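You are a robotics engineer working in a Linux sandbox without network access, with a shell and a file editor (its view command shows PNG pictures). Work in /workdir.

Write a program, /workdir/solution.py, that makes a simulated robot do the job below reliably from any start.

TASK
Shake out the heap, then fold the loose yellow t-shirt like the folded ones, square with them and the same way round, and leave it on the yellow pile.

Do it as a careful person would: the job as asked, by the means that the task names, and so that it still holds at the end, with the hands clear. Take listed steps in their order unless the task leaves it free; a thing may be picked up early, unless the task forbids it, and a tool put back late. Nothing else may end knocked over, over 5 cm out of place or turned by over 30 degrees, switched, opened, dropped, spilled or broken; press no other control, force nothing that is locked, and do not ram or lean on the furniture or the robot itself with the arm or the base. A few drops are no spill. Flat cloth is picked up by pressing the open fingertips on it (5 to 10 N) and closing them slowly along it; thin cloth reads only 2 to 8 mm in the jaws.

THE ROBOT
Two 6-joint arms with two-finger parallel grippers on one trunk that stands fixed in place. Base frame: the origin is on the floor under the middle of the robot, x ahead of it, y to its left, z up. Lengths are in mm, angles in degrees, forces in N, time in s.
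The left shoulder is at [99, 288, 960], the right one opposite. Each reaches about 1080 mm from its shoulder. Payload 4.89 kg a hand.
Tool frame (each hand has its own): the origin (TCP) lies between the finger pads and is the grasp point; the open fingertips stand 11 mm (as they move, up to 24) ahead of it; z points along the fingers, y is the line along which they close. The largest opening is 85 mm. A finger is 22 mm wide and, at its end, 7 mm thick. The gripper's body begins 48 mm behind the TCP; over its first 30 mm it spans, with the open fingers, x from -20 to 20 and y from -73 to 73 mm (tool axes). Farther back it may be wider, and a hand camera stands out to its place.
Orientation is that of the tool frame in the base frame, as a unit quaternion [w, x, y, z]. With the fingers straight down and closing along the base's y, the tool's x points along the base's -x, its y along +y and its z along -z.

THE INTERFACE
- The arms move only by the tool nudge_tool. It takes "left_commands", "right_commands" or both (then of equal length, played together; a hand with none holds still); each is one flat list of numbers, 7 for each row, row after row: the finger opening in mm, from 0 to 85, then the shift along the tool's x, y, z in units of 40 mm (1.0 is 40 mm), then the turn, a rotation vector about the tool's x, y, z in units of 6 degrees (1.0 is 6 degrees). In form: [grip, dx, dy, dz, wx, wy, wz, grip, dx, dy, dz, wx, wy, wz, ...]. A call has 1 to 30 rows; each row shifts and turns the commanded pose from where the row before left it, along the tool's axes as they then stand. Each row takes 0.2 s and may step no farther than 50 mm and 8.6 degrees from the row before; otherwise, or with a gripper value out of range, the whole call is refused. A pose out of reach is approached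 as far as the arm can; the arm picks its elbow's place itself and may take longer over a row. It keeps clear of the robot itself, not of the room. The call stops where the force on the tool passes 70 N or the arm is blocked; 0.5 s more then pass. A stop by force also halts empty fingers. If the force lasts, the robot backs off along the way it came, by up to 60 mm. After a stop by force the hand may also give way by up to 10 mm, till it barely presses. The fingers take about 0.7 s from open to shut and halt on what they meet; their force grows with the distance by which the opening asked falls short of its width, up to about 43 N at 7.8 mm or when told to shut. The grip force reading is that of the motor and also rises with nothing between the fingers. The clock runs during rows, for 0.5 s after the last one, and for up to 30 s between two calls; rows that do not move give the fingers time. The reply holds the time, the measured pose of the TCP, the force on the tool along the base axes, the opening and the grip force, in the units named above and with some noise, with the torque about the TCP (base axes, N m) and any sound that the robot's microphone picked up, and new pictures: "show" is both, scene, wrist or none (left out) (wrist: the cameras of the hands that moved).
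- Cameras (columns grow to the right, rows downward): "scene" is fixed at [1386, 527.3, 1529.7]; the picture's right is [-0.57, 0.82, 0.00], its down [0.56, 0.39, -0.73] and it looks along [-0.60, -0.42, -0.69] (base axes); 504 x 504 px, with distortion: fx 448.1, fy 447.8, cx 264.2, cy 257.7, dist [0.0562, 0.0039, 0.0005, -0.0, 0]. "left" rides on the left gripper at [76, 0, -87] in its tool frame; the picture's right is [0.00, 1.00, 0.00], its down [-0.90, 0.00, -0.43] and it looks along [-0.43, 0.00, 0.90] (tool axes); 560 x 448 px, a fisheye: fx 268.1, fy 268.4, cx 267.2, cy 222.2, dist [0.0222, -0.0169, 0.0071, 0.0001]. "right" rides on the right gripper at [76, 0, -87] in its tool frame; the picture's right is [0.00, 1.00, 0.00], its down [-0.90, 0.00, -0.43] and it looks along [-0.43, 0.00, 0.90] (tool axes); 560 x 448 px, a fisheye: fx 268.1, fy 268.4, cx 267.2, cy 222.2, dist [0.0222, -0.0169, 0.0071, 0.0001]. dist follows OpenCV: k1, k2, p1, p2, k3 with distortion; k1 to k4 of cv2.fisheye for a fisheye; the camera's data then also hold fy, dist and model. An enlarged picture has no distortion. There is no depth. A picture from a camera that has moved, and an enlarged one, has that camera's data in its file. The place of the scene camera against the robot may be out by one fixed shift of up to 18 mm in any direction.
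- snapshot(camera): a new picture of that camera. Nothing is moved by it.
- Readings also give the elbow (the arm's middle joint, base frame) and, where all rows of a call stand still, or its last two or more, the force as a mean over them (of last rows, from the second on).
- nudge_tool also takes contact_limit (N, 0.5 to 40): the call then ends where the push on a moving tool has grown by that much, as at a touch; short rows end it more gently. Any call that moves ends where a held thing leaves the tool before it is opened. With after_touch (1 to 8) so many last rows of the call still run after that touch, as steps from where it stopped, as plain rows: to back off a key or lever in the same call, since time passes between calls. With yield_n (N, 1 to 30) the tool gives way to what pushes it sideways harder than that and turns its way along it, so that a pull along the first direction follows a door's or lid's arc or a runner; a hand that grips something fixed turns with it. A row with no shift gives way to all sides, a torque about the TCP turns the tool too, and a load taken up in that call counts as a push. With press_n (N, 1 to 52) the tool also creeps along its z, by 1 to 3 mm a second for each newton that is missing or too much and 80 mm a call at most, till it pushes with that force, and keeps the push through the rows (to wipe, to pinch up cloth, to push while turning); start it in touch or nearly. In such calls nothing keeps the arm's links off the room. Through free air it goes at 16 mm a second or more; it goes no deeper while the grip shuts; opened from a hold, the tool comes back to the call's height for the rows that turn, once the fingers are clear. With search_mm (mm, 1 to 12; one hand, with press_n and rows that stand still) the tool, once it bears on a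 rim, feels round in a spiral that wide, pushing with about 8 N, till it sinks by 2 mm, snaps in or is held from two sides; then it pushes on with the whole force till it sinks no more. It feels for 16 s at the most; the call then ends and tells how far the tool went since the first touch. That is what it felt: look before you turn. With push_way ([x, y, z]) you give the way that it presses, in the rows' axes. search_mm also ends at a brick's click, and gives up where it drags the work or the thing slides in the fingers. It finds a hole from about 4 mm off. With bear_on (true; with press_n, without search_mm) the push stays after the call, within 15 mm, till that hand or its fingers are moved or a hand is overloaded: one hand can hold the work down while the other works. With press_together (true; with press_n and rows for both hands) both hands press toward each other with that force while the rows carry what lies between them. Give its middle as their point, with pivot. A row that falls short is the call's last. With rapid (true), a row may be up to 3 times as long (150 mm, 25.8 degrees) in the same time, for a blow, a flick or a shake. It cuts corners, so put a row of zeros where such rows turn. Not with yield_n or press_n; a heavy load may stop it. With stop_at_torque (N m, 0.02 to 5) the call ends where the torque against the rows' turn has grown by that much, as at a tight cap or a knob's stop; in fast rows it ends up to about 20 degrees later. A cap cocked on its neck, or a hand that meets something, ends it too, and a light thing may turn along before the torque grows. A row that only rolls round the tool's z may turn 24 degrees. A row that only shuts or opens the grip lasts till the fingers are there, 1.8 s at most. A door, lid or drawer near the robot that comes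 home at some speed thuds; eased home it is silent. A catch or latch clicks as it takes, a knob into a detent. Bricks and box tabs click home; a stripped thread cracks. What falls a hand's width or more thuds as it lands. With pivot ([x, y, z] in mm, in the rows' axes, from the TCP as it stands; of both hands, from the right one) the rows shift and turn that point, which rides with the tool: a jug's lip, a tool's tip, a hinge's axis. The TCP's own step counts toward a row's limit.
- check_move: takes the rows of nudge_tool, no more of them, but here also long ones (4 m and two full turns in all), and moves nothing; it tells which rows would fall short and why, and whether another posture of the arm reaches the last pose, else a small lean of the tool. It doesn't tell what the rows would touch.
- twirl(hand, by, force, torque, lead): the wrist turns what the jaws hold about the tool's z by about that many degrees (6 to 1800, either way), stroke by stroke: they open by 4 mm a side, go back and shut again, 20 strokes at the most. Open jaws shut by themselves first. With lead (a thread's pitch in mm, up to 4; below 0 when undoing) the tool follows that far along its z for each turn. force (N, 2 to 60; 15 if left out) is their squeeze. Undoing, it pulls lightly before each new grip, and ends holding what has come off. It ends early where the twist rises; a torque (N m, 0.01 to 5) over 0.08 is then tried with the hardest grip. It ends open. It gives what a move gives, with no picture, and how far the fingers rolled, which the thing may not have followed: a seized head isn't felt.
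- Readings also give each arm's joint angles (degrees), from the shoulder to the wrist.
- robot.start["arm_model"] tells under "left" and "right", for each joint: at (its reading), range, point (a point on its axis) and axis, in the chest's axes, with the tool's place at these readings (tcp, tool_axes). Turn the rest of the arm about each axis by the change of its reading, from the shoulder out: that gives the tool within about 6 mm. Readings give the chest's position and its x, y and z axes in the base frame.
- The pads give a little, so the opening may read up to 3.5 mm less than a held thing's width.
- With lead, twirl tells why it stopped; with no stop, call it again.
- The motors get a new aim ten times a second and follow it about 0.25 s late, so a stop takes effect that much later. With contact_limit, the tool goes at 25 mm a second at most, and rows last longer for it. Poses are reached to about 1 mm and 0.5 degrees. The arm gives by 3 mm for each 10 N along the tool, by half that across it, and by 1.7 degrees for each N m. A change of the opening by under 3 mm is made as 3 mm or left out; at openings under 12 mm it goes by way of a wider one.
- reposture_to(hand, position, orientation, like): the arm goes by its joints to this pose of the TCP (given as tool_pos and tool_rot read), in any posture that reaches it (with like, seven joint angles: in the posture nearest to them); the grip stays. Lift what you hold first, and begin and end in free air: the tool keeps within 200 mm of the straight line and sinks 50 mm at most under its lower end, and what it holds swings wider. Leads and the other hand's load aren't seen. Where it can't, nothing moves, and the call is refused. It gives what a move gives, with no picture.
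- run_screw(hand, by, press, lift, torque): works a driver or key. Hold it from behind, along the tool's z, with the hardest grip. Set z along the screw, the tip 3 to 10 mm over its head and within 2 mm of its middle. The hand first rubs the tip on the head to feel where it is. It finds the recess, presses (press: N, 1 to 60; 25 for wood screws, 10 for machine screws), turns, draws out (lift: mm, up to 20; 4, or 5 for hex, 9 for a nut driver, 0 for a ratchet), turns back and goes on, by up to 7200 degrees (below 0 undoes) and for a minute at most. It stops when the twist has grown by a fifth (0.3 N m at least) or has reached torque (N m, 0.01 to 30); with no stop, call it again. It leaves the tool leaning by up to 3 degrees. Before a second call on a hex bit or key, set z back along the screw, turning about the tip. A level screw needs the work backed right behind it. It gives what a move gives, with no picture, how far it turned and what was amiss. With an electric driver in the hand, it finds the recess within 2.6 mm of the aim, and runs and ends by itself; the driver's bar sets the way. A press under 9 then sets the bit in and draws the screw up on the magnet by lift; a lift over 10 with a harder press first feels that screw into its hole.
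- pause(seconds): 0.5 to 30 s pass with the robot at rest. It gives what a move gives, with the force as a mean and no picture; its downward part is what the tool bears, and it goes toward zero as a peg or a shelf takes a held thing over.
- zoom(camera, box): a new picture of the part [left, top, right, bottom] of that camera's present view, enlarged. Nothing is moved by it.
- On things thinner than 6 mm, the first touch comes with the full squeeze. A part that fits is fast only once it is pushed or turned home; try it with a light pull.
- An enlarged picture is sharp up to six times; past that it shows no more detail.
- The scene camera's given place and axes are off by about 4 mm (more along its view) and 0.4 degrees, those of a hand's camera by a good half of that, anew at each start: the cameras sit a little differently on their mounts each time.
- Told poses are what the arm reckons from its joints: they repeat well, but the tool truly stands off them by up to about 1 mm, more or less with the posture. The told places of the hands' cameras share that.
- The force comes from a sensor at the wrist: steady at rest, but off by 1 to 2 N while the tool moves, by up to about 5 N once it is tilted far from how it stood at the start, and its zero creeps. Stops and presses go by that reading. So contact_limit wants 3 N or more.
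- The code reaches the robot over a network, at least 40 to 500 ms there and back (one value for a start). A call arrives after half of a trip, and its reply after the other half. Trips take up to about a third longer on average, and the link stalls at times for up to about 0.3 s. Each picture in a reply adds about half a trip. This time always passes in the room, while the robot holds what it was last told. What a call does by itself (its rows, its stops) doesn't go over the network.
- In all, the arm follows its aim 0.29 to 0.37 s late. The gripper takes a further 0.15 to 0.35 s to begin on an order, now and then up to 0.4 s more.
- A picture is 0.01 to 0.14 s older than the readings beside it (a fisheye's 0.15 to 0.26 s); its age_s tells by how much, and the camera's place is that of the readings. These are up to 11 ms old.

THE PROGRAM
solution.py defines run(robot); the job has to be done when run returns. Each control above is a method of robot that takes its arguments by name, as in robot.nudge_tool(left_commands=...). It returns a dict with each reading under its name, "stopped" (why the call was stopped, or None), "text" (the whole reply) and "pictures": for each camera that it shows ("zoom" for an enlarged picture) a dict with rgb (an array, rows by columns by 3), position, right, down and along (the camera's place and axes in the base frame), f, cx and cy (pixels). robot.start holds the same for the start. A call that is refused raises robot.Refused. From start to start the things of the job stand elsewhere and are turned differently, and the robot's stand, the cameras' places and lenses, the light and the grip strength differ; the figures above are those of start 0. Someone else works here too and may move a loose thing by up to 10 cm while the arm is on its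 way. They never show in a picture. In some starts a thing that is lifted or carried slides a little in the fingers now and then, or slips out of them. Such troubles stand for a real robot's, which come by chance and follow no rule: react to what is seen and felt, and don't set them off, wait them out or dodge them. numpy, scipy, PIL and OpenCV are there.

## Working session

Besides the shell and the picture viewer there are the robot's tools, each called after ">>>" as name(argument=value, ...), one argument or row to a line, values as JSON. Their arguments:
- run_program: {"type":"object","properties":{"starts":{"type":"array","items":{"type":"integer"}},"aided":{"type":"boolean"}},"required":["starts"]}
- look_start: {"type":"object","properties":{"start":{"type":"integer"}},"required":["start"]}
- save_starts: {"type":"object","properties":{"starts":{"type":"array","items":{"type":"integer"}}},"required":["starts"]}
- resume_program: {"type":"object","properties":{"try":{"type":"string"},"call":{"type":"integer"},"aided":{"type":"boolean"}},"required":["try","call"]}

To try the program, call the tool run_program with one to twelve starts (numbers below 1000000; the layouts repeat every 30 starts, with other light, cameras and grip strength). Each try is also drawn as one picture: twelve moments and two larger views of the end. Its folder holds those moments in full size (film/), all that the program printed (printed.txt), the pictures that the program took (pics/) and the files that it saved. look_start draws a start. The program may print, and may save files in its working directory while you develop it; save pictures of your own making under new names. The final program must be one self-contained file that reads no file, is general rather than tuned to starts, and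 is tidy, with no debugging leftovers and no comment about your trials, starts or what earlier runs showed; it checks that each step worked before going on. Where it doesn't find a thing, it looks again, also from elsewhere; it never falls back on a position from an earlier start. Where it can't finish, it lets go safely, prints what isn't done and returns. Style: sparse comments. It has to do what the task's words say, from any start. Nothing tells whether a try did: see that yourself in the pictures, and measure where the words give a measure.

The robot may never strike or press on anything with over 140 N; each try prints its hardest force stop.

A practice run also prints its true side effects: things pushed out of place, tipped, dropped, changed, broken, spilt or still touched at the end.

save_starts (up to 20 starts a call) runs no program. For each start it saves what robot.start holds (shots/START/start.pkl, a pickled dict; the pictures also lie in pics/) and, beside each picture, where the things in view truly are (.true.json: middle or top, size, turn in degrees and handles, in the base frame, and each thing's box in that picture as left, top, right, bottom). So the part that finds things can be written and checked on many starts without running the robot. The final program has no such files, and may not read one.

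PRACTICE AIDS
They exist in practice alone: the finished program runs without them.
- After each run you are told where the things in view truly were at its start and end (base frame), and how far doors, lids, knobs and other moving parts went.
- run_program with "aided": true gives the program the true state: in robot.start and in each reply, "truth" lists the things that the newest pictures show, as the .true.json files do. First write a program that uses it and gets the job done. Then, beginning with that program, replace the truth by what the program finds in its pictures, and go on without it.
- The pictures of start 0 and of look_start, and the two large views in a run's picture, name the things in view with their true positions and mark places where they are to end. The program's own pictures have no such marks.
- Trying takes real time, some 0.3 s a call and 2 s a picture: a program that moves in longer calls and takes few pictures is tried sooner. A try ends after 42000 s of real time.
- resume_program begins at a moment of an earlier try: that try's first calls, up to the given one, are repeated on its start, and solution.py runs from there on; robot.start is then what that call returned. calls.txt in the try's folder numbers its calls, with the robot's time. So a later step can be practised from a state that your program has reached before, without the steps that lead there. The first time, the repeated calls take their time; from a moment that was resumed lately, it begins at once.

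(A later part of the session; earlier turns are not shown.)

View /workdir/view/cf.png

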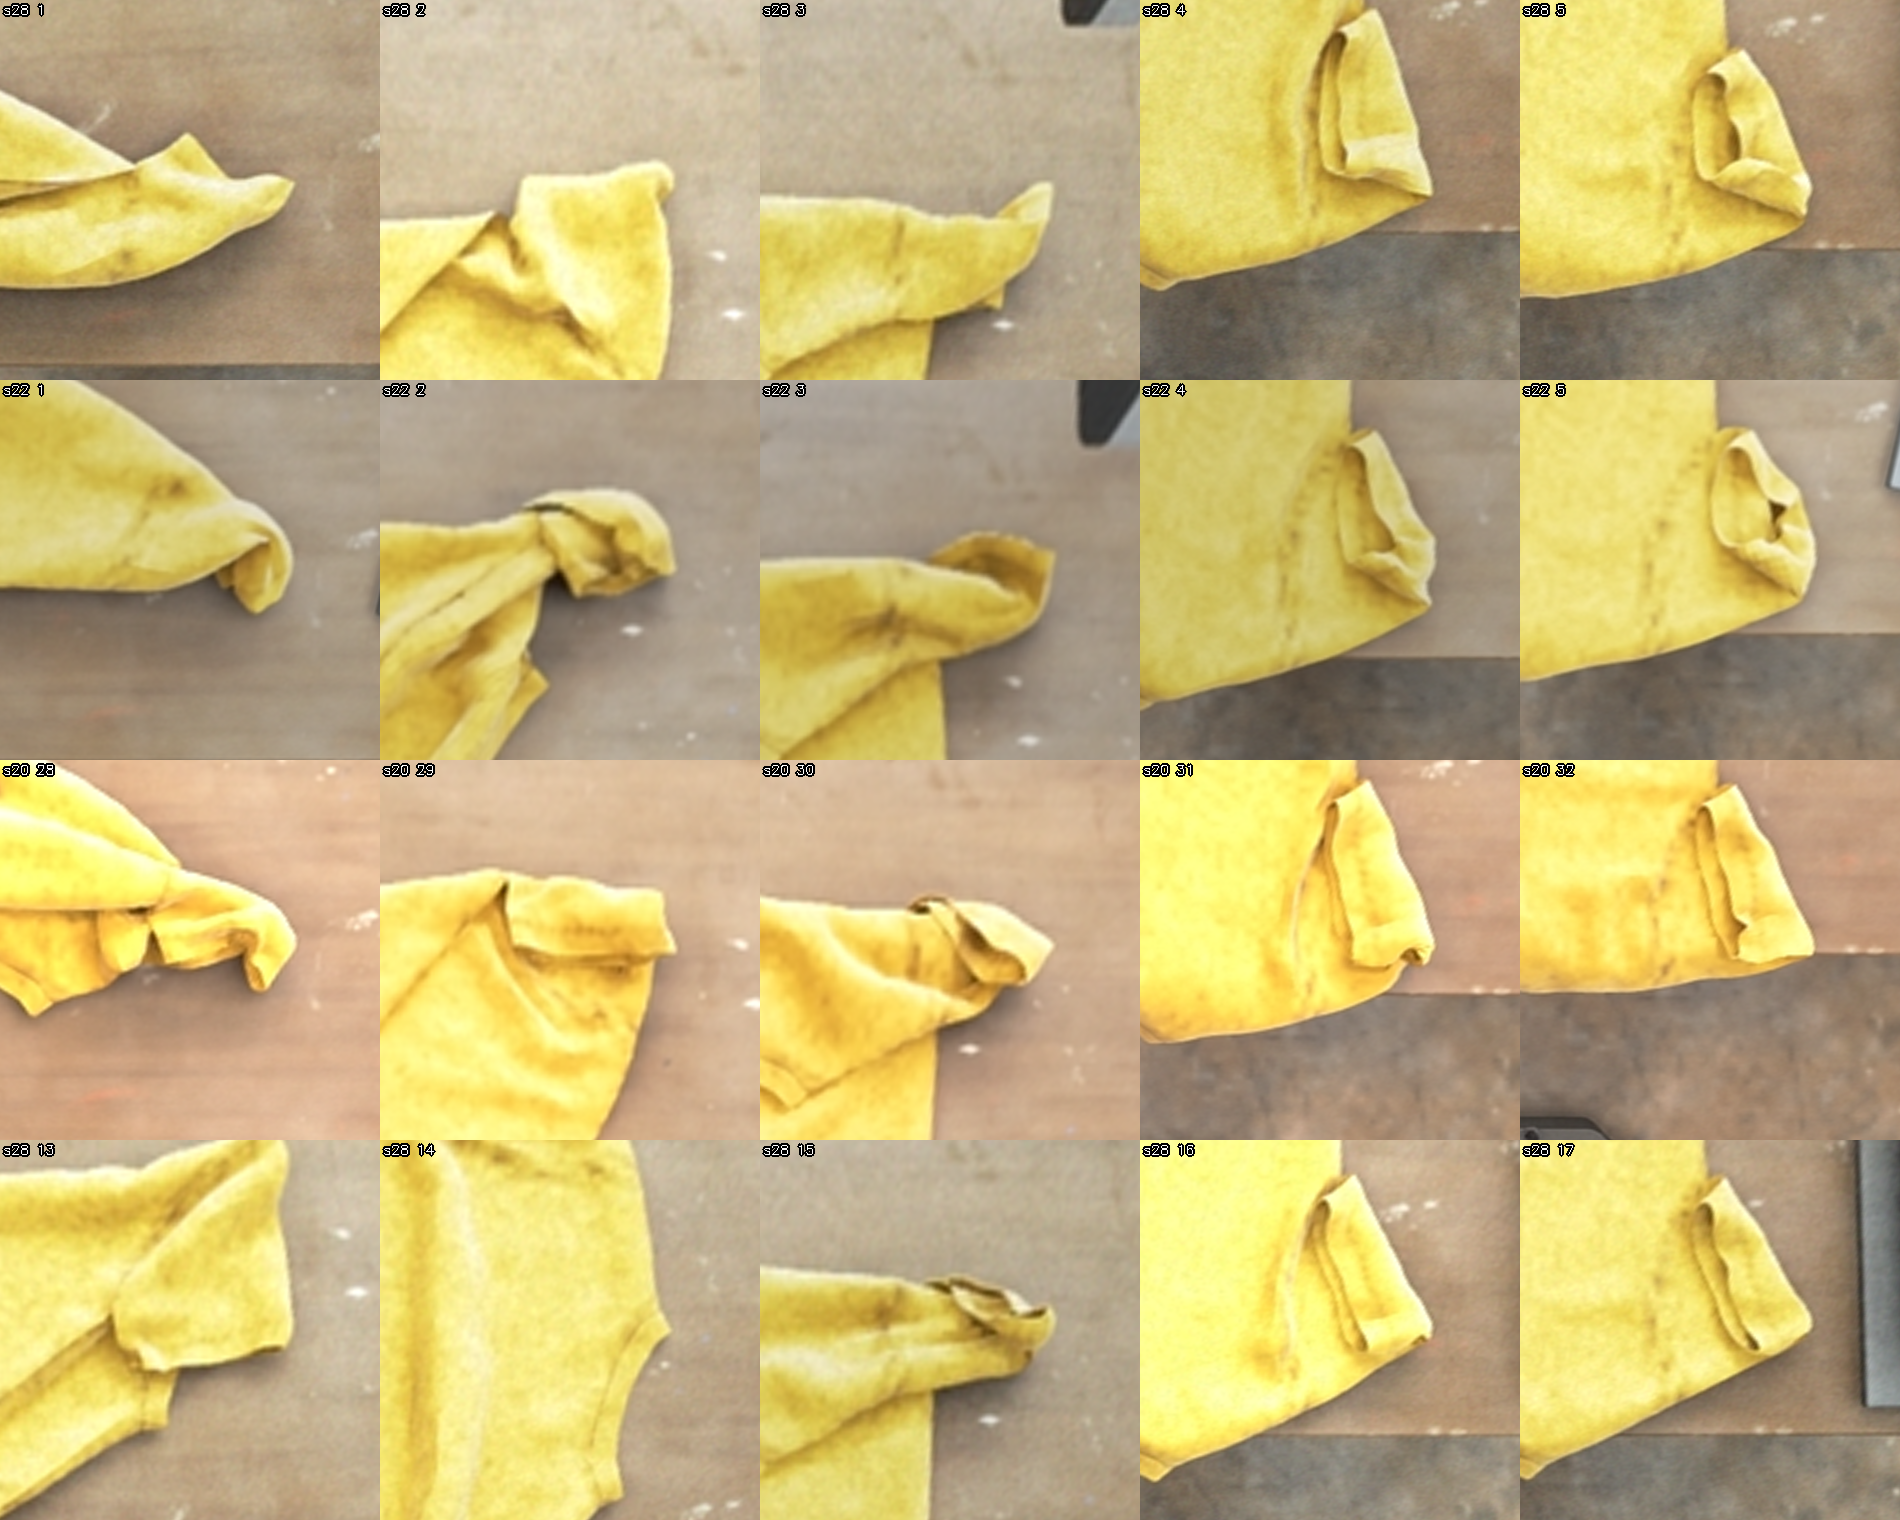

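```bash
cd /workdir; cmp solution.py dev/final_021.py && echo same; wc solution.py; ls; ls dev
```

```text
same
 1075  6816 51612 solution.py
dev
mockrun
pics
runs
shots
solution.py
start0
view
base.py
build.sh
camlib.py
core.py
dark.py
dbg.py
dry.py
dry_tail.py
endf.py
endm.py
endv.py
exp.py
final.py
final_021.py
final_solution.py
job.py
job_011.py
job_015.py
job_017.py
job_018.py
job_019.py
job_020.py
job_021.py
kin.py
kview.py
len.py
mock.py
mont.py
ortho.py
piles.json
replay.py
rows.py
see.py
see_011.py
seq.py
setvar.py
shape.py
sol_011.py
sol_015.py
t.py
t2.py
t3.py
t4.py
t5.py
t6.py
t7.py
t8.py
t9.py
tail.py
tfit.py
util.py
var12.py
var13.py
var14.py
var15.py
```

```bash
cd /workdir; sed -n 1,420p solution.py
```

```text
"""Shakes out the loose t-shirt, folds it like the others and lays it on their pile.

The shirt is taken up and laid down again till it lies flat on its face. Its sides are turned in, its shoulders
are turned over onto the hem, and it is carried to the pile by its fold. Each step is checked in a picture; after
a setback the shirt is shaken out and folded anew. Lengths are in mm and angles in degrees, in the base frame.
"""
from contextlib import suppress

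import numpy as np
import cv2
from scipy.ndimage import gaussian_filter1d
from scipy.spatial import cKDTree
from scipy.spatial.transform import Rotation

HANDS = ("left", "right")
ARM_BASE = {"left": np.array([60.0, 420.0, 960.0]), "right": np.array([60.0, -420.0, 960.0])}
DOWN = np.diag([-1.0, 1.0, -1.0])
Z, YAW, LEAN_X, LEAN_Y, GRIP = range(2, 7)
REACH = 803.0
CAMERA = np.array([76.0, 0.0, -87.0])
UP = np.array([0, 0, 1.0, 0, 0, 0, 0])


def norm(v):
    return float(np.linalg.norm(v))


def unit(v):
    return np.asarray(v, float) / (norm(v) + 1e-9)


def heading(deg):
    return np.array([np.cos(np.radians(deg)), np.sin(np.radians(deg))])


def azimuth(v):
    return float(np.degrees(np.arctan2(v[1], v[0])))


def across(v):
    return np.array([-v[1], v[0]])


def wrap(deg, period=360.0):
    return (deg + period / 2) % period - period / 2


# ---------------------------------------------------------------- arms

def pose(xy, z, yaw=0.0, lean=(0.0, 0.0), grip=85.0):
    """A pose is the TCP, a turn about the vertical, a lean of the fingers (degrees toward x and y) and an opening."""
    return np.array([xy[0], xy[1], z, yaw, lean[0], lean[1], grip], float)


def moved(q, xy=None, z=None, yaw=None, lean=None, grip=None):
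    q = q.copy()
    for where, value in ((slice(0, 2), xy), (Z, z), (YAW, yaw), (slice(4, 6), lean), (GRIP, grip)):
        if value is not None:
            q[where] = value
    return q


def frame(q):
    tilt = cv2.Rodrigues(np.radians([q[LEAN_Y], -q[LEAN_X], 0.0]))[0]
    return tilt @ cv2.Rodrigues(np.radians([0.0, 0.0, q[YAW]]))[0] @ DOWN


def pose_of(position, R, like):
    """The pose with these tool axes, its turn and its opening like those of another."""
    lean = unit(R[:2, 2]) * np.degrees(np.arccos(np.clip(-R[2, 2], -1, 1)))
    rest = frame(pose((0, 0), 0, 0, lean)).T @ R
    return pose(position, position[2], like[YAW] + wrap(-azimuth(rest[:2, 0]) - like[YAW]), lean, like[GRIP])


def turn_between(A, B):
    return np.degrees(cv2.Rodrigues(A.T @ B)[0].ravel())


def tip_length(opening):
    return float(np.interp(opening, [0, 20, 40, 60, 85], [23.3, 23.7, 22.0, 18.3, 10.3]))


def arm_shape(hand, q):
    """Stretch of the arm from shoulder to wrist, the angle of the first wrist joint, and the arm's middle line."""
    R = frame(q)
    z, base = R[:, 2], ARM_BASE[hand]
    w = q[:3] - 242 * z - base
    az = np.arctan2(w[1], w[0]) + np.sign(base[1]) * np.arcsin(min(1.0, 133.3 / np.hypot(w[0], w[1])))
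    e = np.array([np.cos(az), np.sin(az), 0.0])
    a = unit([-z[2] * e[0], -z[2] * e[1], z[0] * e[0] + z[1] * e[1]])
    w4 = w - 99.7 * a
    u, v = w4 @ e, w4[2]
    stretch = np.hypot(u, v)
    rise = np.arctan2(v, u) + np.arccos(np.clip((stretch**2 + 425**2 - 392**2) / (850 * stretch), -1, 1))
    elbow = 425 * (np.cos(rise) * e + [0, 0, np.sin(rise)])
    line = [q[:3], w + base, w4 + base, u * e + [0, 0, v] + base, elbow + base]
    bend = np.arctan2(u - elbow @ e, v - elbow[2]) % (2 * np.pi) + np.arctan2(a[2], a @ e)
    return stretch, np.degrees(bend), np.array(line)


def within_reach(hand, q, limit=REACH):
    """The pose, leant outward as far as it takes to reach it."""
    out = unit(q[:2] - ARM_BASE[hand][:2])
    q = q.copy()
    while arm_shape(hand, q)[0] > limit and q[4:6] @ out < 88:
        q[4:6] += out
    return q


def tips_at(hand, xy, z, yaw, lean=(0.0, 0.0), grip=0.0):
    """The pose that has the fingertips over xy and the lower one on the level z."""
    q = pose(xy, z, yaw, lean, grip)
    for again in (True, True, True, False):
        R = frame(q)
        q[:3] = [*xy, z + (grip / 2 + 3) * abs(R[2, 1]) + 10.5 * abs(R[2, 0])] - tip_length(grip) * R[:, 2]
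        if again:
            q = within_reach(hand, q)
    return q


def tips(q):
    return q[:3] + tip_length(q[GRIP]) * frame(q)[:, 2]


def pinch_pose(hand, xy, z, closing, opening=60.0, least_tilt=0, most_tilt=32, strict=1.0):
    """Both fingertips on the level z at xy, closing as nearly along the given direction as reach allows."""
    best = None
    radial = azimuth(np.asarray(xy) - ARM_BASE[hand][:2])
    for yaw in azimuth(closing) + np.arange(-360, 361, 7.5):
        if abs(yaw - radial) > 110:
            continue
        cost = strict * abs(wrap(yaw + 90 - azimuth(closing), 180)) + 0.2 * abs(yaw - radial)
        for tilt in range(least_tilt, most_tilt + 1 if abs(yaw - radial) < 60 else 1, 4):
            if best is not None and cost + 0.8 * tilt >= best[0]:
                break
            q = pose(xy, z + 10.5 * np.sin(np.radians(tilt)), yaw, tilt * heading(yaw), opening)
            q[:3] -= tip_length(opening) * frame(q)[:, 2]
            if arm_shape(hand, q)[0] <= REACH - 3:
                best = (cost + 0.8 * tilt, q)
                break
    return None if best is None else best[1]


def arms_gap(poses):
    """About how far the two arms are apart."""
    balls = []
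    for h in HANDS:
        line = arm_shape(h, poses[h])[2]
        line[0] += 0.25 * (line[1] - line[0])
        offset = line[2] - line[3]
        line = np.vstack([line, line[4] + offset, ARM_BASE[h] + offset])
        links = [np.c_[np.linspace(a, b, 8), np.full(8, r)] for a, b, r in zip(line, line[1:], (55, 58, 58, 50, 70, 60))]
        balls.append(np.vstack([*links, [*(poses[h][:3] + frame(poses[h]) @ CAMERA), 28]]))
    a, b = balls[0][:, None], balls[1][None]
    return float((np.linalg.norm(a[..., :3] - b[..., :3], axis=2) - a[..., 3] - b[..., 3]).min())


class Setback(Exception):
    """A step did not work; the shirt has to be shaken out and folded again."""


def require(good, otherwise):
    if not good:
        raise Setback(otherwise)


class Arms:
    """Turns key poses into rows and keeps track of the commanded poses."""

    def __init__(self, robot):
        self.robot = robot
        self.state = robot.start
        self.at = {h: self.measured(h, pose((0, 0), 0)) for h in HANDS}

    def measured(self, hand, like):
        w, x, y, z = self.state[hand + "_tool_rot"]
        return pose_of(self.state[hand + "_tool_pos"], Rotation.from_quat([x, y, z, w]).as_matrix(), like)

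    def gap(self, hand):
        return self.state[hand + "_finger_gap"]

    def force(self, hand):
        return np.array(self.state[hand + "_ft_force"])

    def path(self, keys):
        """Rows through the keys; a key maps hands to poses and may set its own "step" or least number of "rows"."""
        now = dict(self.at)
        rows = []
        for key in keys:
            a, b = now, {h: key.get(h, now[h]) for h in HANDS}
            longest = key.get("step", 48)
            most_turn = 8.3 if longest <= 49 else 16.0

            def between(s):
                return {h: within_reach(h, moved(a[h] + s * (b[h] - a[h]), grip=b[h][GRIP])) if h in key else a[h]
                        for h in HANDS}

            def size(p, q):
                return max(max(norm(q[h][:3] - p[h][:3]) / longest,
                               norm(turn_between(frame(p[h]), frame(q[h]))) / most_turn) for h in HANDS)

            ends = between(1.0)
            n = int(np.ceil(max(key.get("rows", 1), size(a, ends), *(abs(b[h][YAW] - a[h][YAW]) / most_turn for h in HANDS))))
            todo, s0, last = list(np.arange(n, 0, -1) / n), 0.0, a
            while todo:
                row = between(todo[-1])
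                if size(last, row) > 1.02 and todo[-1] - s0 > 1e-3:
                    todo.append((s0 + todo[-1]) / 2)
                else:
                    rows.append(row)
                    s0, last = todo.pop(), row
            now = last
        return rows

    def play(self, rows, **options):
        """Runs up to 30 rows in one call, and gives the number of them that were done."""
        commands, rapid = {}, False
        for h in HANDS:
            if all(row[h] is self.at[h] for row in rows):
                continue
            q, flat = self.at[h], []
            for row in rows:
                R = frame(q)
                shift, turn = R.T @ (row[h][:3] - q[:3]), turn_between(R, frame(row[h]))
                rapid |= norm(shift) > 49.9 or norm(turn) > 8.55
                flat += [row[h][GRIP], *(shift / 40), *(turn / 6)]
                q = row[h]
            commands[h] = [float(v) for v in flat]
        if rapid:
            options["rapid"] = True
        self.state = self.robot.nudge_tool(**{h + "_commands": c for h, c in commands.items()}, **options)
        off = [max(norm(row[h][:3] - self.state[h + "_tool_pos"]) for h in commands) for row in rows]
        cut = self.state["stopped"] or off[-1] > 25
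        done = int(np.argmin(off)) if cut else len(rows)
        self.at = dict(rows[min(done, len(rows) - 1)])
        for h in commands:
            seen = self.measured(h, self.at[h])
            seen[Z] -= 0.45 * max(self.force(h)[2], 0) * ("press_n" in options)
            if cut or "press_n" in options or (not rapid and norm(seen[:3] - self.at[h][:3]) > 2.5):
                self.at[h] = seen
        return done

    def go(self, *keys, **options):
        """Goes through the keys, and takes the way up again where a call ends early without a hard touch."""
        rows, stops = self.path(keys), 0
        while rows:
            done = self.play(rows[:30], **options)
            if done < len(rows[:30]):
                if "contact_limit" in options:
                    return
                stops += 1
                if stops > 2 or max(norm(self.force(h)) for h in HANDS) > 40:
                    raise Setback("an arm was held up")
                rest = [{**{h: q for h, q in row.items() if any(h in key for key in keys)}, "step": 48} for row in rows[done:]]
                rows = self.path(rest)
            else:
                rows = rows[30:]


# ---------------------------------------------------------------- seeing

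TABLE, EDGE, PILE_TOP = 740.0, 595.0, 788.0
CELL = 2.0
CORNER = np.array([420.0, -560.0])
GRID = CORNER + CELL * np.stack(np.meshgrid(np.arange(420), np.arange(660), indexing="ij"), -1)
ON_TABLE = GRID[..., 0] > EDGE


def cell(xy):
    return (np.asarray(xy, float) - CORNER) / CELL


def disc(radius):
    n = 2 * int(round(radius / CELL)) + 1
    return cv2.getStructuringElement(cv2.MORPH_ELLIPSE, (n, n))


def project(cam, pts):
    d = np.asarray(pts, float) - cam["position"]
    scale = cam["f"] / np.maximum(d @ cam["along"], 1e-3)
    return np.stack([cam["cx"] + scale * (d @ cam["right"]), cam["cy"] + scale * (d @ cam["down"])], -1)


def from_above(cam, z):
    """The picture as it falls on the level plane z, over GRID, and which cells it covers."""
    px = project(cam, np.dstack([GRID, np.full(GRID.shape[:2], z)])).astype(np.float32)
    rows, cols = cam["rgb"].shape[:2]
    seen = (px[..., 0] > 1) & (px[..., 0] < cols - 2) & (px[..., 1] > 1) & (px[..., 1] < rows - 2)
    return cv2.remap(cam["rgb"], px[..., 0], px[..., 1], cv2.INTER_LINEAR).astype(np.float32), seen


def local_mean(values, where, reach=50.0):
    """Smooth field through the values at the chosen cells."""
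    w = where.astype(np.float32)
    small = cv2.resize(np.dstack([values * w[..., None], w]), None, fx=0.1, fy=0.1, interpolation=cv2.INTER_AREA)
    sigma = reach / CELL / 10
    small = cv2.GaussianBlur(small, (0, 0), sigma) + 0.02 * cv2.GaussianBlur(small, (0, 0), 4 * sigma) + 1e-4 * small.mean((0, 1))
    return cv2.resize(small[..., :-1] / (small[..., -1:] + 1e-12), where.shape[::-1])


def yellow_cells(top, seen):
    """Cells that are much yellower than the wood round them; a sheen bleaches cloth but keeps its hue."""
    top = cv2.GaussianBlur(top, (3, 3), 0)
    r, g, b = np.moveaxis(top, -1, 0)
    table = seen & (GRID[..., 0] > 610) & (GRID[..., 0] < 1300) & (GRID[..., 1] < 600)
    chroma = g - b
    usual = max(np.percentile(chroma[table & (g > 60)], 40), 8.0)
    near_cloth = cv2.dilate((chroma > 1.3 * usual + 14).astype(np.uint8), disc(16)) > 0
    R, G, B = np.moveaxis(local_mean(top, table & ~near_cloth & (r - b > 0.5 * usual) & (g > 60)), -1, 0)
    hue_gain = chroma / (np.maximum(r - b, 0) + 15) - (G - B) / (np.maximum(R - B, 0) + 15)
    strong = (chroma > 1.3 * (G - B) + 14) | ((chroma / (g + 10) > 1.5 * (G - B) / (G + 10) + 0.12) & (hue_gain > 0.08))
    pale = (hue_gain > 0.07) & (g > 1.12 * G) & (chroma > 0.7 * (G - B))
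    bleached = (g > np.minimum(1.3 * G, 250)) & (g > 1.1 * G) & (chroma > 3) & table
    bleached = cv2.morphologyEx((bleached | strong | pale).astype(np.uint8), cv2.MORPH_OPEN, disc(8)) > 0
    return seen & (strong | pale | bleached)


def blobs(mask, least=3000.0):
    """Filled connected regions, largest first."""
    mask = cv2.morphologyEx(mask.astype(np.uint8), cv2.MORPH_OPEN, disc(2))
    outlines = cv2.findContours(mask, cv2.RETR_EXTERNAL, cv2.CHAIN_APPROX_NONE)[0]
    outlines = sorted((c for c in outlines if cv2.contourArea(c) * CELL**2 > least), key=cv2.contourArea, reverse=True)
    return [cv2.drawContours(np.zeros_like(mask), [c], -1, 1, -1) > 0 for c in outlines]


def outline(mask):
    c = max(cv2.findContours(mask.astype(np.uint8), cv2.RETR_EXTERNAL, cv2.CHAIN_APPROX_NONE)[0], key=len)
    return CORNER + CELL * c[:, 0, ::-1]


def tip_grasp(mask, tip, inset=24.0):
    """A point a little inside a tip of the outline, and the way the tip points."""
    pts = GRID[mask]
    out = unit(tip - pts[np.linalg.norm(pts - tip, axis=1) < 50].mean(0))
    return tip - inset * out, out


def evenly(ring, step=5.0):
    """Evenly spaced points along a closed line, with their outward normals."""
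    ring = np.asarray(ring, float)
    if np.sum(ring[:, 0] * np.roll(ring[:, 1], -1) - ring[:, 1] * np.roll(ring[:, 0], -1)) < 0:
        ring = ring[::-1]
    ring = np.vstack([ring, ring[:1]])
    way = np.r_[0, np.cumsum(np.linalg.norm(np.diff(ring, axis=0), axis=1))]
    at = np.linspace(0, way[-1], int(way[-1] / step), endpoint=False)
    pts = np.stack([np.interp(at, way, c) for c in ring.T], -1)
    along = gaussian_filter1d(pts, 1.0, axis=0, order=1, mode="wrap")
    return pts, along[:, ::-1] * [1, -1] / (np.linalg.norm(along, axis=1, keepdims=True) + 1e-9)


def border(mask):
    pts, normals = evenly(gaussian_filter1d(outline(mask), 1.0, axis=0, mode="wrap"))
    on_table = pts[:, 0] > EDGE
    return (pts + normals * CELL / 2)[on_table], normals[on_table]


class Pattern:
    """An outline, given by its halves as (along, across); along runs from the lower edge to the collar."""

    def __init__(self, half, other=None):
        self.ring = np.vstack([half, np.array(other or half)[-2:0:-1] * [1.0, -1.0]])
        self.pts, self.normals = evenly(self.ring)
        bend = 1 - np.linalg.norm(gaussian_filter1d(self.normals, 6, axis=0, mode="wrap"), axis=1)
        self.weights = 0.5 + np.minimum(12 * bend, 1.0)


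class Place:
    """Where a shirt lies: the middle of its hem and the way to its collar."""

    def __init__(self, origin, angle):
        self.origin, self.angle = np.asarray(origin, float), angle

    @property
    def axes(self):
        return np.array([heading(self.angle), heading(self.angle + 90)])

    def at(self, local):
        return self.origin + np.asarray(local, float) @ self.axes

    def local(self, xy):
        return (xy - self.origin) @ self.axes.T


class Fit(Place):
    """A pattern laid on an outline so that as much as possible of the two coincides."""

    def __init__(self, pattern, mask, edge, origin, angle):
        super().__init__(origin, angle)
        self.pattern, self.mask = pattern, mask
        pts, normals = edge
        tree = cKDTree(np.c_[pts, 14 * normals])
        for slack in (12, 9, 7, 5, 5, 4, 4):
            P, N = self.at(pattern.pts), self.at(pattern.normals) - self.origin
            dist, k = tree.query(np.c_[P, 14 * N])
            w = pattern.weights * np.exp(-(dist / (1.6 * slack)) ** 2)
            arm = P - P.mean(0)
            J = np.c_[N, (arm[:, 0] * N[:, 1] - arm[:, 1] * N[:, 0]) / 200]
            step = np.linalg.solve(J.T @ (J * w[:, None]) + 0.3 * np.eye(3), J.T @ (w * np.sum((pts[k] - P) * N, 1)))
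            self.origin = self.origin + step[:2] + step[2] / 200 * across(self.origin - P.mean(0))
            self.angle += np.degrees(step[2] / 200)
        self.dist = dist
        ring = np.round(cell(self.at(pattern.ring))[:, ::-1]).astype(np.int32)
        inside = (cv2.fillPoly(np.zeros(mask.shape, np.uint8), [ring], 1) > 0) & ON_TABLE
        self.filled = (mask & inside).sum() / max(inside.sum(), 1)
        self.outside = (mask & ON_TABLE & ~inside).sum() * CELL**2
        self.score = 5 * np.sum(pattern.weights * np.exp(-(dist / 8) ** 2)) - self.outside / 50

    def shows(self, local, radius, slack=11.0):
        """The share of the pattern's edge near this point that the outline follows."""
        return float(np.mean(self.dist[np.linalg.norm(self.pattern.pts - local, axis=1) < radius] < slack))


class Band(Place):
    """Cloth with two straight sides, found near a given place; what sticks out is left aside."""

    def __init__(self, mask, near, start, stop):
        super().__init__(near.origin, near.angle)
        self.mask = mask
        for _ in range(2):
            self.lines = {side: self.side_line(side, start, stop) for side in (1, -1)}
```

```bash
cd /workdir; sed -n 420,760p solution.py
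```

```text
            self.lines = {side: self.side_line(side, start, stop) for side in (1, -1)}
            slope, offset = (self.lines[1] - self.lines[-1]) / 2
            self.origin, self.angle = self.at((0, offset)), self.angle + np.degrees(np.arctan(slope))
        self.line = (self.lines[1] + self.lines[-1]) / 2

    def side_line(self, side, start, stop):
        pts = self.local(GRID[self.mask])
        cuts = [(v, pts[np.abs(pts[:, 0] - v) < 4, 1]) for v in np.arange(start, stop, 10)]
        reached = [(v, np.max(side * cut)) for v, cut in cuts if len(cut)]
        if len(reached) < 0.7 * len(cuts):
            raise Setback("the shirt does not lie as it was left")
        v, u = np.array(reached).T
        lines = [np.polyfit(v[[i, j]], u[[i, j]], 1) for i in range(len(v)) for j in range(i + 4, len(v))]
        off = [u - np.polyval(line, v) for line in lines]
        best = min(off, key=lambda d: np.sum(np.clip(d, -20, 7) ** 2))
        return np.polyfit(v[np.abs(best) < 7], u[np.abs(best) < 7], 1)

    def half_width(self, along):
        return float(np.polyval(self.line, along))

    def sticks_out(self):
        """How far the outline reaches beyond the sides."""
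        edge = outline(self.mask)
        v, u = self.local(edge[edge[:, 0] > EDGE + 15]).T
        return float(np.max(np.abs(u) - np.polyval(self.line, v)))


def ends(mask, place, within=40):
    """Where the cloth begins and ends along the middle of a place."""
    v, u = place.local(GRID[mask]).T
    if not np.any(np.abs(u) < within):
        raise Setback("the shirt does not lie as it was left")
    return np.percentile(v[np.abs(u) < within], (0.3, 99.7))


def find_print(top, mask, near):
    """The middle of the chest print, a disc much less yellow than the cloth round it, or None."""
    _, g, b = np.moveaxis(top, -1, 0)
    inner = cv2.erode(mask.astype(np.uint8), disc(4)).astype(np.float32)
    layers = np.dstack([inner * (g - b) / (g + 10), inner])
    inside, gap, whole = (cv2.filter2D(layers, -1, disc(r).astype(np.float32)) for r in (38, 44, 58))
    middle, ring = (sums[..., 0] / (sums[..., 1] + 1) for sums in (inside, whole - gap))
    allowed = (inside[..., 1] > 0.9 * disc(38).sum()) & (np.linalg.norm(GRID - near, axis=2) < 46)
    contrast = allowed * (1 - middle / np.maximum(ring, 0.02))
    return GRID.reshape(-1, 2)[contrast.argmax()] if contrast.max() > 0.44 else None


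def sleeve_edge(shirt, side):
    """A point on the straightest stretch of a sleeve's outer edge, and that stretch's slant."""
    pts = shirt.local(outline(shirt.mask & ON_TABLE)) * [1, side]
    pts = pts[(pts[:, 0] > 215) & (pts[:, 0] < 345) & (pts[:, 1] > 0)]
    if not len(pts):
        raise Setback("a sleeve was not found")
    runs = []
    for slant in range(0, 41, 4):
        on, out = pts @ heading(slant), pts @ heading(slant + 90)
        run = out > out.max() - 7
        at = max(on[run].max() - 32, np.median(on[run]))
        runs.append((np.exp(-((out - out.max()) / 6) ** 2).sum(), slant, at * heading(slant) + np.median(out[run]) * heading(slant + 90)))
    return max(runs, key=lambda r: r[0])[:0:-1]


def best_fit(pattern, mask, angles=range(0, 360, 4), tries=8):
    """Votes for where the pattern lies at each angle, and refines the likeliest."""
    edge = pts, normals = border(mask)
    low, size = pts.mean(0) - 640, 160
    peaks = []
    for angle in angles:
        axes = np.array([heading(angle), heading(angle + 90)])
        i, j = np.nonzero(normals @ (pattern.normals @ axes).T > 0.97)
        spot = np.clip((pts[i] - pattern.pts[j] @ axes - low) / 8, 0, size - 1).astype(int)
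        votes = np.bincount(spot @ [size, 1], pattern.weights[j], size * size).reshape(size, size)
        votes = cv2.GaussianBlur(votes, (3, 3), 0)
        peaks.append((votes.max(), angle, low + 8 * (np.array(np.unravel_index(votes.argmax(), votes.shape)) + 0.5)))
    chosen = []
    for _, angle, origin in sorted(peaks, key=lambda p: -p[0]):
        if len(chosen) < tries and all(abs(wrap(angle - a)) > 10 or norm(origin - o) > 70 for o, a in chosen):
            chosen.append((origin, angle))
    return max((Fit(pattern, mask, edge, *c) for c in chosen), key=lambda f: f.score)


NECK = [(429, 62), (440, 53), (428, 28), (424, 0)]
OPEN_SIDE = [(0, 0), (0, 163), (249, 160), (233, 202), (321, 254), (370, 184), (392, 136), *NECK]
FOLDED_SIDE = [(0, 0), (0, 90), (412, 93), *NECK]
SHIRT, ONE_SIDE_IN = Pattern(OPEN_SIDE), Pattern(FOLDED_SIDE, OPEN_SIDE)
FOLDED = Pattern([(211, 0), (215, 80), (225, 91), (412, 93), *NECK])


def find_collar(mask, near):
    """The middle of the neckline, where the outline shows it close to the expected place, or None."""
    pts, normals = evenly(gaussian_filter1d(outline(mask), 1.0, axis=0, mode="wrap"), 2.0)
    tree = cKDTree(np.c_[pts, 12 * normals])
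    part = SHIRT.pts[:, 0] > 418
    P, N = near.at(SHIRT.pts[part]), SHIRT.normals[part] @ near.axes
    shifts = np.stack(np.meshgrid(np.arange(-30, 31, 2), np.arange(-36, 37, 2)), -1).reshape(-1, 1, 2)
    dist = tree.query(np.concatenate([P + shifts, np.broadcast_to(12 * N, (len(shifts), *N.shape))], -1))[0]
    match = np.exp(-(dist / 7) ** 2).mean(1)
    found = near.at((424, 0)) + shifts[match.argmax(), 0]
    return found if match.max() > (0.5 if found[0] > EDGE - 14 else 0.62) else None


# ---------------------------------------------------------------- the job

SIDE = {"left": 1, "right": -1}
LOOK = pose((765, 200), 1170)
ASIDE = pose((700, 520), 1100)
HEM, SLEEVE, PRINT = np.array([0, 162.0]), np.array([321, 254.0]), np.array([306, 0.0])
CUFF, PILE_SIZE = np.array([324, 225.0]), np.array([229, 189.0])
FOLD, HALF_WIDTH, TOE = 214.0, 84.0, (25, 10)
HOLDS, TIME_LIMIT = 13, 640
# How far inside the tolerances each attempt has to end: the first ones are held to more.
MARGINS = (5, 3, 1, 0)


def mirrored(local, side):
    return np.asarray(local, float) * [1, side]


def snap(mask, xy, out, reach):
    """The outermost point of the outline near xy."""
    d = outline(mask & ON_TABLE) - xy
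    d = d[np.linalg.norm(d, axis=1) < reach]
    return xy + d[np.argmax(d @ out - 0.2 * np.abs(d @ across(out)))] if len(d) else None


def sleeve_tip(fit, side):
    return snap(fit.mask, fit.at(mirrored(SLEEVE, side)), side * fit.axes[1], 115)


def sharp_tips(mask):
    edge = outline(mask)
    edge = edge[edge[:, 0] > EDGE]
    k = disc(45).astype(np.float32)
    fill = cv2.filter2D(mask.astype(np.float32), -1, k / k.sum())[tuple(cell(edge).astype(int).T)]
    found = []
    for p in edge[np.argsort(fill)]:
        if len(found) < 8 and all(norm(p - q) > 70 for q in found):
            found.append(p)
    return found


def width_at(fit, along):
    """Where the cloth ends on either side, across the fitted pattern."""
    pts = fit.local(GRID[fit.mask])
    pts = pts[np.abs(pts[:, 0] - along) < 8, 1]
    return {1: pts.max(), -1: -pts.min()} if len(pts) else {1: 0.0, -1: 0.0}


def apart(grips):
    return all(arms_gap({h: q + z * UP for h, q in grips.items()}) > 14 for z in (0, 70))


def arc(n):
    """Advance (0 to 1) and height (in half advances) of a point that turns a flap over without pulling at it."""
    t = np.linspace(0, 1, n + 1)[1:]
    return zip((t + (1 - np.cos(np.pi * t)) / 2) / 2, (1 - np.abs(2 * t - 1) + np.sin(np.pi * t)) / 2)


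def turn_over(hand, q, goal, lean, rise=0):
    """Poses that take a pinched point over to its goal."""
    start = tips(q)[:2]
    height = max(norm(goal - start) / 2, rise)
    return [tips_at(hand, start + on * (goal - start), TABLE + 4 + 10 * on + height * up, q[YAW], q[4:6] + on * (lean - q[4:6]))
            for on, up in arc(12)]


def edgewise(spots, z, angle, lean, grip=0.0, toe=(0, 0)):
    """Poses with one finger over the other, the tip of the lower one at the spot, and the camera on the outer side."""
    for lean in np.arange(lean, min(lean, 0) - 1, -2):
        poses = {}
        for h, inward in zip(HANDS, toe):
            q = pose(spots[h], z, angle - 90 * SIDE[h], lean * heading(angle), grip)
            q = pose_of(q[:3], frame(q) @ cv2.Rodrigues(np.radians([0.0, -inward, 0.0]))[0], q)
            for _ in range(3):
                R = frame(q)
                q[:3] = [*spots[h], z] - tip_length(grip) * R[:, 2] + SIDE[h] * grip / 2 * R[:, 1]
                q = poses[h] = within_reach(h, q)
        if all(stretch > 160 and bend < 264 for stretch, bend, _ in (arm_shape(h, q) for h, q in poses.items())):
            break
    return poses


class Job:
    def __init__(self, robot):
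        self.robot, self.arms = robot, Arms(robot)
        self.pile, self.top, self.next, self.stacked, self.margin = None, None, [], False, 0

    # ------------------------------------------------------------ looking

    def picture(self, hand):
        box = [90, 10, 445, 300] if hand == "left" else [130, 0, 405, 250]
        return self.robot.zoom(camera=hand, box=box)["pictures"]["zoom"]

    def over_pile(self):
        middle = self.pile.at((325, 0)) if self.pile else np.array([790.0, -250.0])
        return pose(middle + (26, 0), 1080)

    def find_pile(self):
        for elsewhere in (None, (780, -400), (850, -180), (720, -150)):
            if elsewhere:
                self.arms.go({"right": pose(elsewhere, 1120)})
            top, seen = from_above(self.picture("right"), PILE_TOP - 14)
            yellow = yellow_cells(top, seen) & ON_TABLE
            for blob in blobs(yellow, 25000):
                fit = best_fit(FOLDED, blob)
                if fit.filled > 0.88 and fit.outside < 2500:
                    self.pile = fit
                    return
            # The loose shirt may touch the pile and hide its outline.
            if self.pile and yellow[self.pile.mask].mean() > 0.8:
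                return
        raise Setback("the pile was not found")

    def look(self, height=4):
        """Finishes the pending moves, finds the pile, and gives the cells that the loose shirt covers."""
        keys, self.next = self.next, []
        self.arms.go(*keys, {"left": LOOK, "right": self.over_pile()})
        self.find_pile()
        foot = self.pile.at([(a, b) for a in (198, 452) for b in (-108, 108)])
        for elsewhere in (None, (850, 420), (900, 100)):
            if elsewhere:
                self.arms.go({"left": moved(LOOK, xy=elsewhere)})
            cam = self.picture("left")
            self.top, seen = from_above(cam, TABLE + height)
            eye = cam["position"]
            shade = eye[:2] + (foot - eye[:2]) * (eye[2] - TABLE) / (eye[2] - PILE_TOP)
            hull = cv2.convexHull(cell(np.vstack([foot, shade]))[:, ::-1].astype(np.int32))
            free = cv2.fillConvexPoly(np.ones(seen.shape, np.uint8), hull, 0) > 0
            for blob in blobs(yellow_cells(self.top, seen) & free & (GRID[..., 0] > EDGE - 70)):
                if GRID[blob][:, 0].max() > EDGE + 40:
                    return blob
        raise Setback("the shirt was not found")

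    # ------------------------------------------------------------ hands

    def reach_down(self, grips):
        keys, self.next = self.next, []
        above, *down = ({h: q + z * UP for h, q in grips.items()} for z in (70, 16, 2))
        self.arms.go(*keys, {"left": ASIDE, **above}, *down)

    def pinch(self, grips):
        """Presses the open fingertips on the cloth and shuts them along it; lets go again unless every hand holds some."""
        A = self.arms
        self.reach_down(grips)
        rows = []
        for i, share in enumerate((1, 1, 1, 2 / 3, 1 / 3, 0, 0, 0)):
            rows.append({})
            for h in grips:
                q = moved(A.at[h], grip=share * grips[h][GRIP])
                R = frame(q)
                q[:3] += (tip_length(grips[h][GRIP]) - tip_length(q[GRIP])) * R[:, 2]
                q[:2] += 1.6 * (-1) ** i * heading(q[YAW])
                rows[-1][h] = q
        A.go(*rows, press_n=7)
        if not self.holding(grips):
            self.next = self.let_go({h: A.at[h] for h in grips}, min(q[GRIP] for q in grips.values()))
        return self.holding(grips)

    def holding(self, hands):
        return all(self.arms.gap(h) > 1 for h in hands)

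    def let_go(self, at, opening=45, sweep=None):
        """Keys that open the fingers and take them up from the cloth."""
        at = {h: moved(q, grip=opening) for h, q in at.items()}
        keys = [{**at, "rows": 3}]
        if sweep is not None:
            keys.append({h: q + 9 * UP for h, q in at.items()})
            at = {h: moved(q + 12 * UP, xy=q[:2] + sweep) for h, q in at.items()}
            keys.append({**at, "rows": 2})
        return keys + [{h: q + 70 * UP for h, q in at.items()}]

    def pair(self, spots, opening):
        """Poses for the two hands at two (point, closing direction) spots, or None."""
        spots = sorted(spots, key=lambda s: -s[0][1])
        for order in [spots, spots[::-1]] if spots[0][0][1] - spots[1][0][1] < 100 else [spots]:
            grips = {h: pinch_pose(h, xy, TABLE, closing, opening) for h, (xy, closing) in zip(HANDS, order)}
            if all(q is not None and tips(q)[0] > EDGE + 15 for q in grips.values()) and apart(grips):
                return grips
        return None

    def tip_pair(self, mask, points, opening=60):
        if any(p is None for p in points):
            return None
        return self.pair([(xy, across(out)) for xy, out in (tip_grasp(mask, p, 0.4 * opening) for p in points)], opening)

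    def drag(self, grips, shifts):
        """Presses the open fingers on the cloth and moves it over the table."""
        A = self.arms
        if any(q is None for q in grips.values()):
            raise Setback("the shirt is out of reach")
        self.reach_down(grips)
        end = {h: moved(A.at[h], xy=A.at[h][:2] + shifts[h]) for h in grips}
        A.go({**{h: A.at[h] + 0.1 * UP for h in grips}, "rows": 2}, {**end, "step": 12, "rows": 3}, press_n=4)
        self.next = [{h: A.at[h] + 70 * UP for h in grips}]

    def slide(self, now, goal, points, opening=85):
        grips = {h: pinch_pose(h, now.at(p), TABLE + 1, now.axes[1], opening, 24 * (h == "right"), strict=0.3) for h, p in points.items()}
        self.drag(grips, {h: goal.at(p) - now.at(p) for h, p in points.items()})

    def clear_hands(self):
        """Lets go of what is held and draws both hands back."""
        keys, self.next = self.next, []
        if not keys:
            wide = {h: moved(q, grip=max(q[GRIP], 45)) for h, q in self.arms.at.items()}
            back = {h: q - 70 * np.r_[frame(q)[:, 2], 0, 0, 0, 0] for h, q in wide.items()}
            keys = [{**wide, "rows": 3}, back]
        with suppress(Setback, self.robot.Refused):
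            self.arms.go(*keys)

    # ------------------------------------------------------------ shaking out

    def trail(self, hand, leftward):
        """Lifts the cloth by one point and draws it out on the table."""
        q = self.arms.at[hand]
        high, low = ((850, 510), (700, 20)) if not leftward else ((850, 50), (700, 500)) if hand == "left" else ((720, 0), (720, 330))
        end = {hand: tips_at(hand, low, TABLE + 8, q[YAW] * 0.5)}
        other = {"right": moved(self.over_pile(), xy=(700, -350))} if hand == "left" else {"left": ASIDE}
        lifted = {hand: q + (40 if tips(q)[2] < TABLE + 30 else 250) * UP}
        self.next = [lifted, {hand: pose(high, 1270, q[YAW] * 0.5, (20, 0), 0), **other}, end, *self.let_go(end)]

    def draw_out(self, mask, points, opening=60, leftward=False):
        for xy, out in (tip_grasp(mask, p, 0.4 * opening) for p in points):
            q = pinch_pose("left", xy, TABLE, across(out), opening)
            if q is not None and xy[0] > EDGE + 15:
                if self.pinch({"left": q}):
                    self.trail("left", leftward)
                    return True
                return False
        raise Setback("the shirt is out of reach")

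    def shake_and_lay(self, grips, drop, give, right_end, angle=0, shake=True, sweep=False):
        """Stretches the cloth between the hands, shakes it and draws it onto the table."""
        A = self.arms
        if not self.pinch(grips):
            return False
        line = tips(A.at["left"])[:2] - tips(A.at["right"])[:2]
        yaw = {h: np.clip(A.at[h][YAW] - wrap(azimuth(line) - 90) + angle, -105, 105) for h in HANDS}
        way = heading(angle)

        def held(middle, z, span):
            return {h: tips_at(h, middle + SIDE[h] * span / 2 * across(way), z, yaw[h]) for h in HANDS}
```

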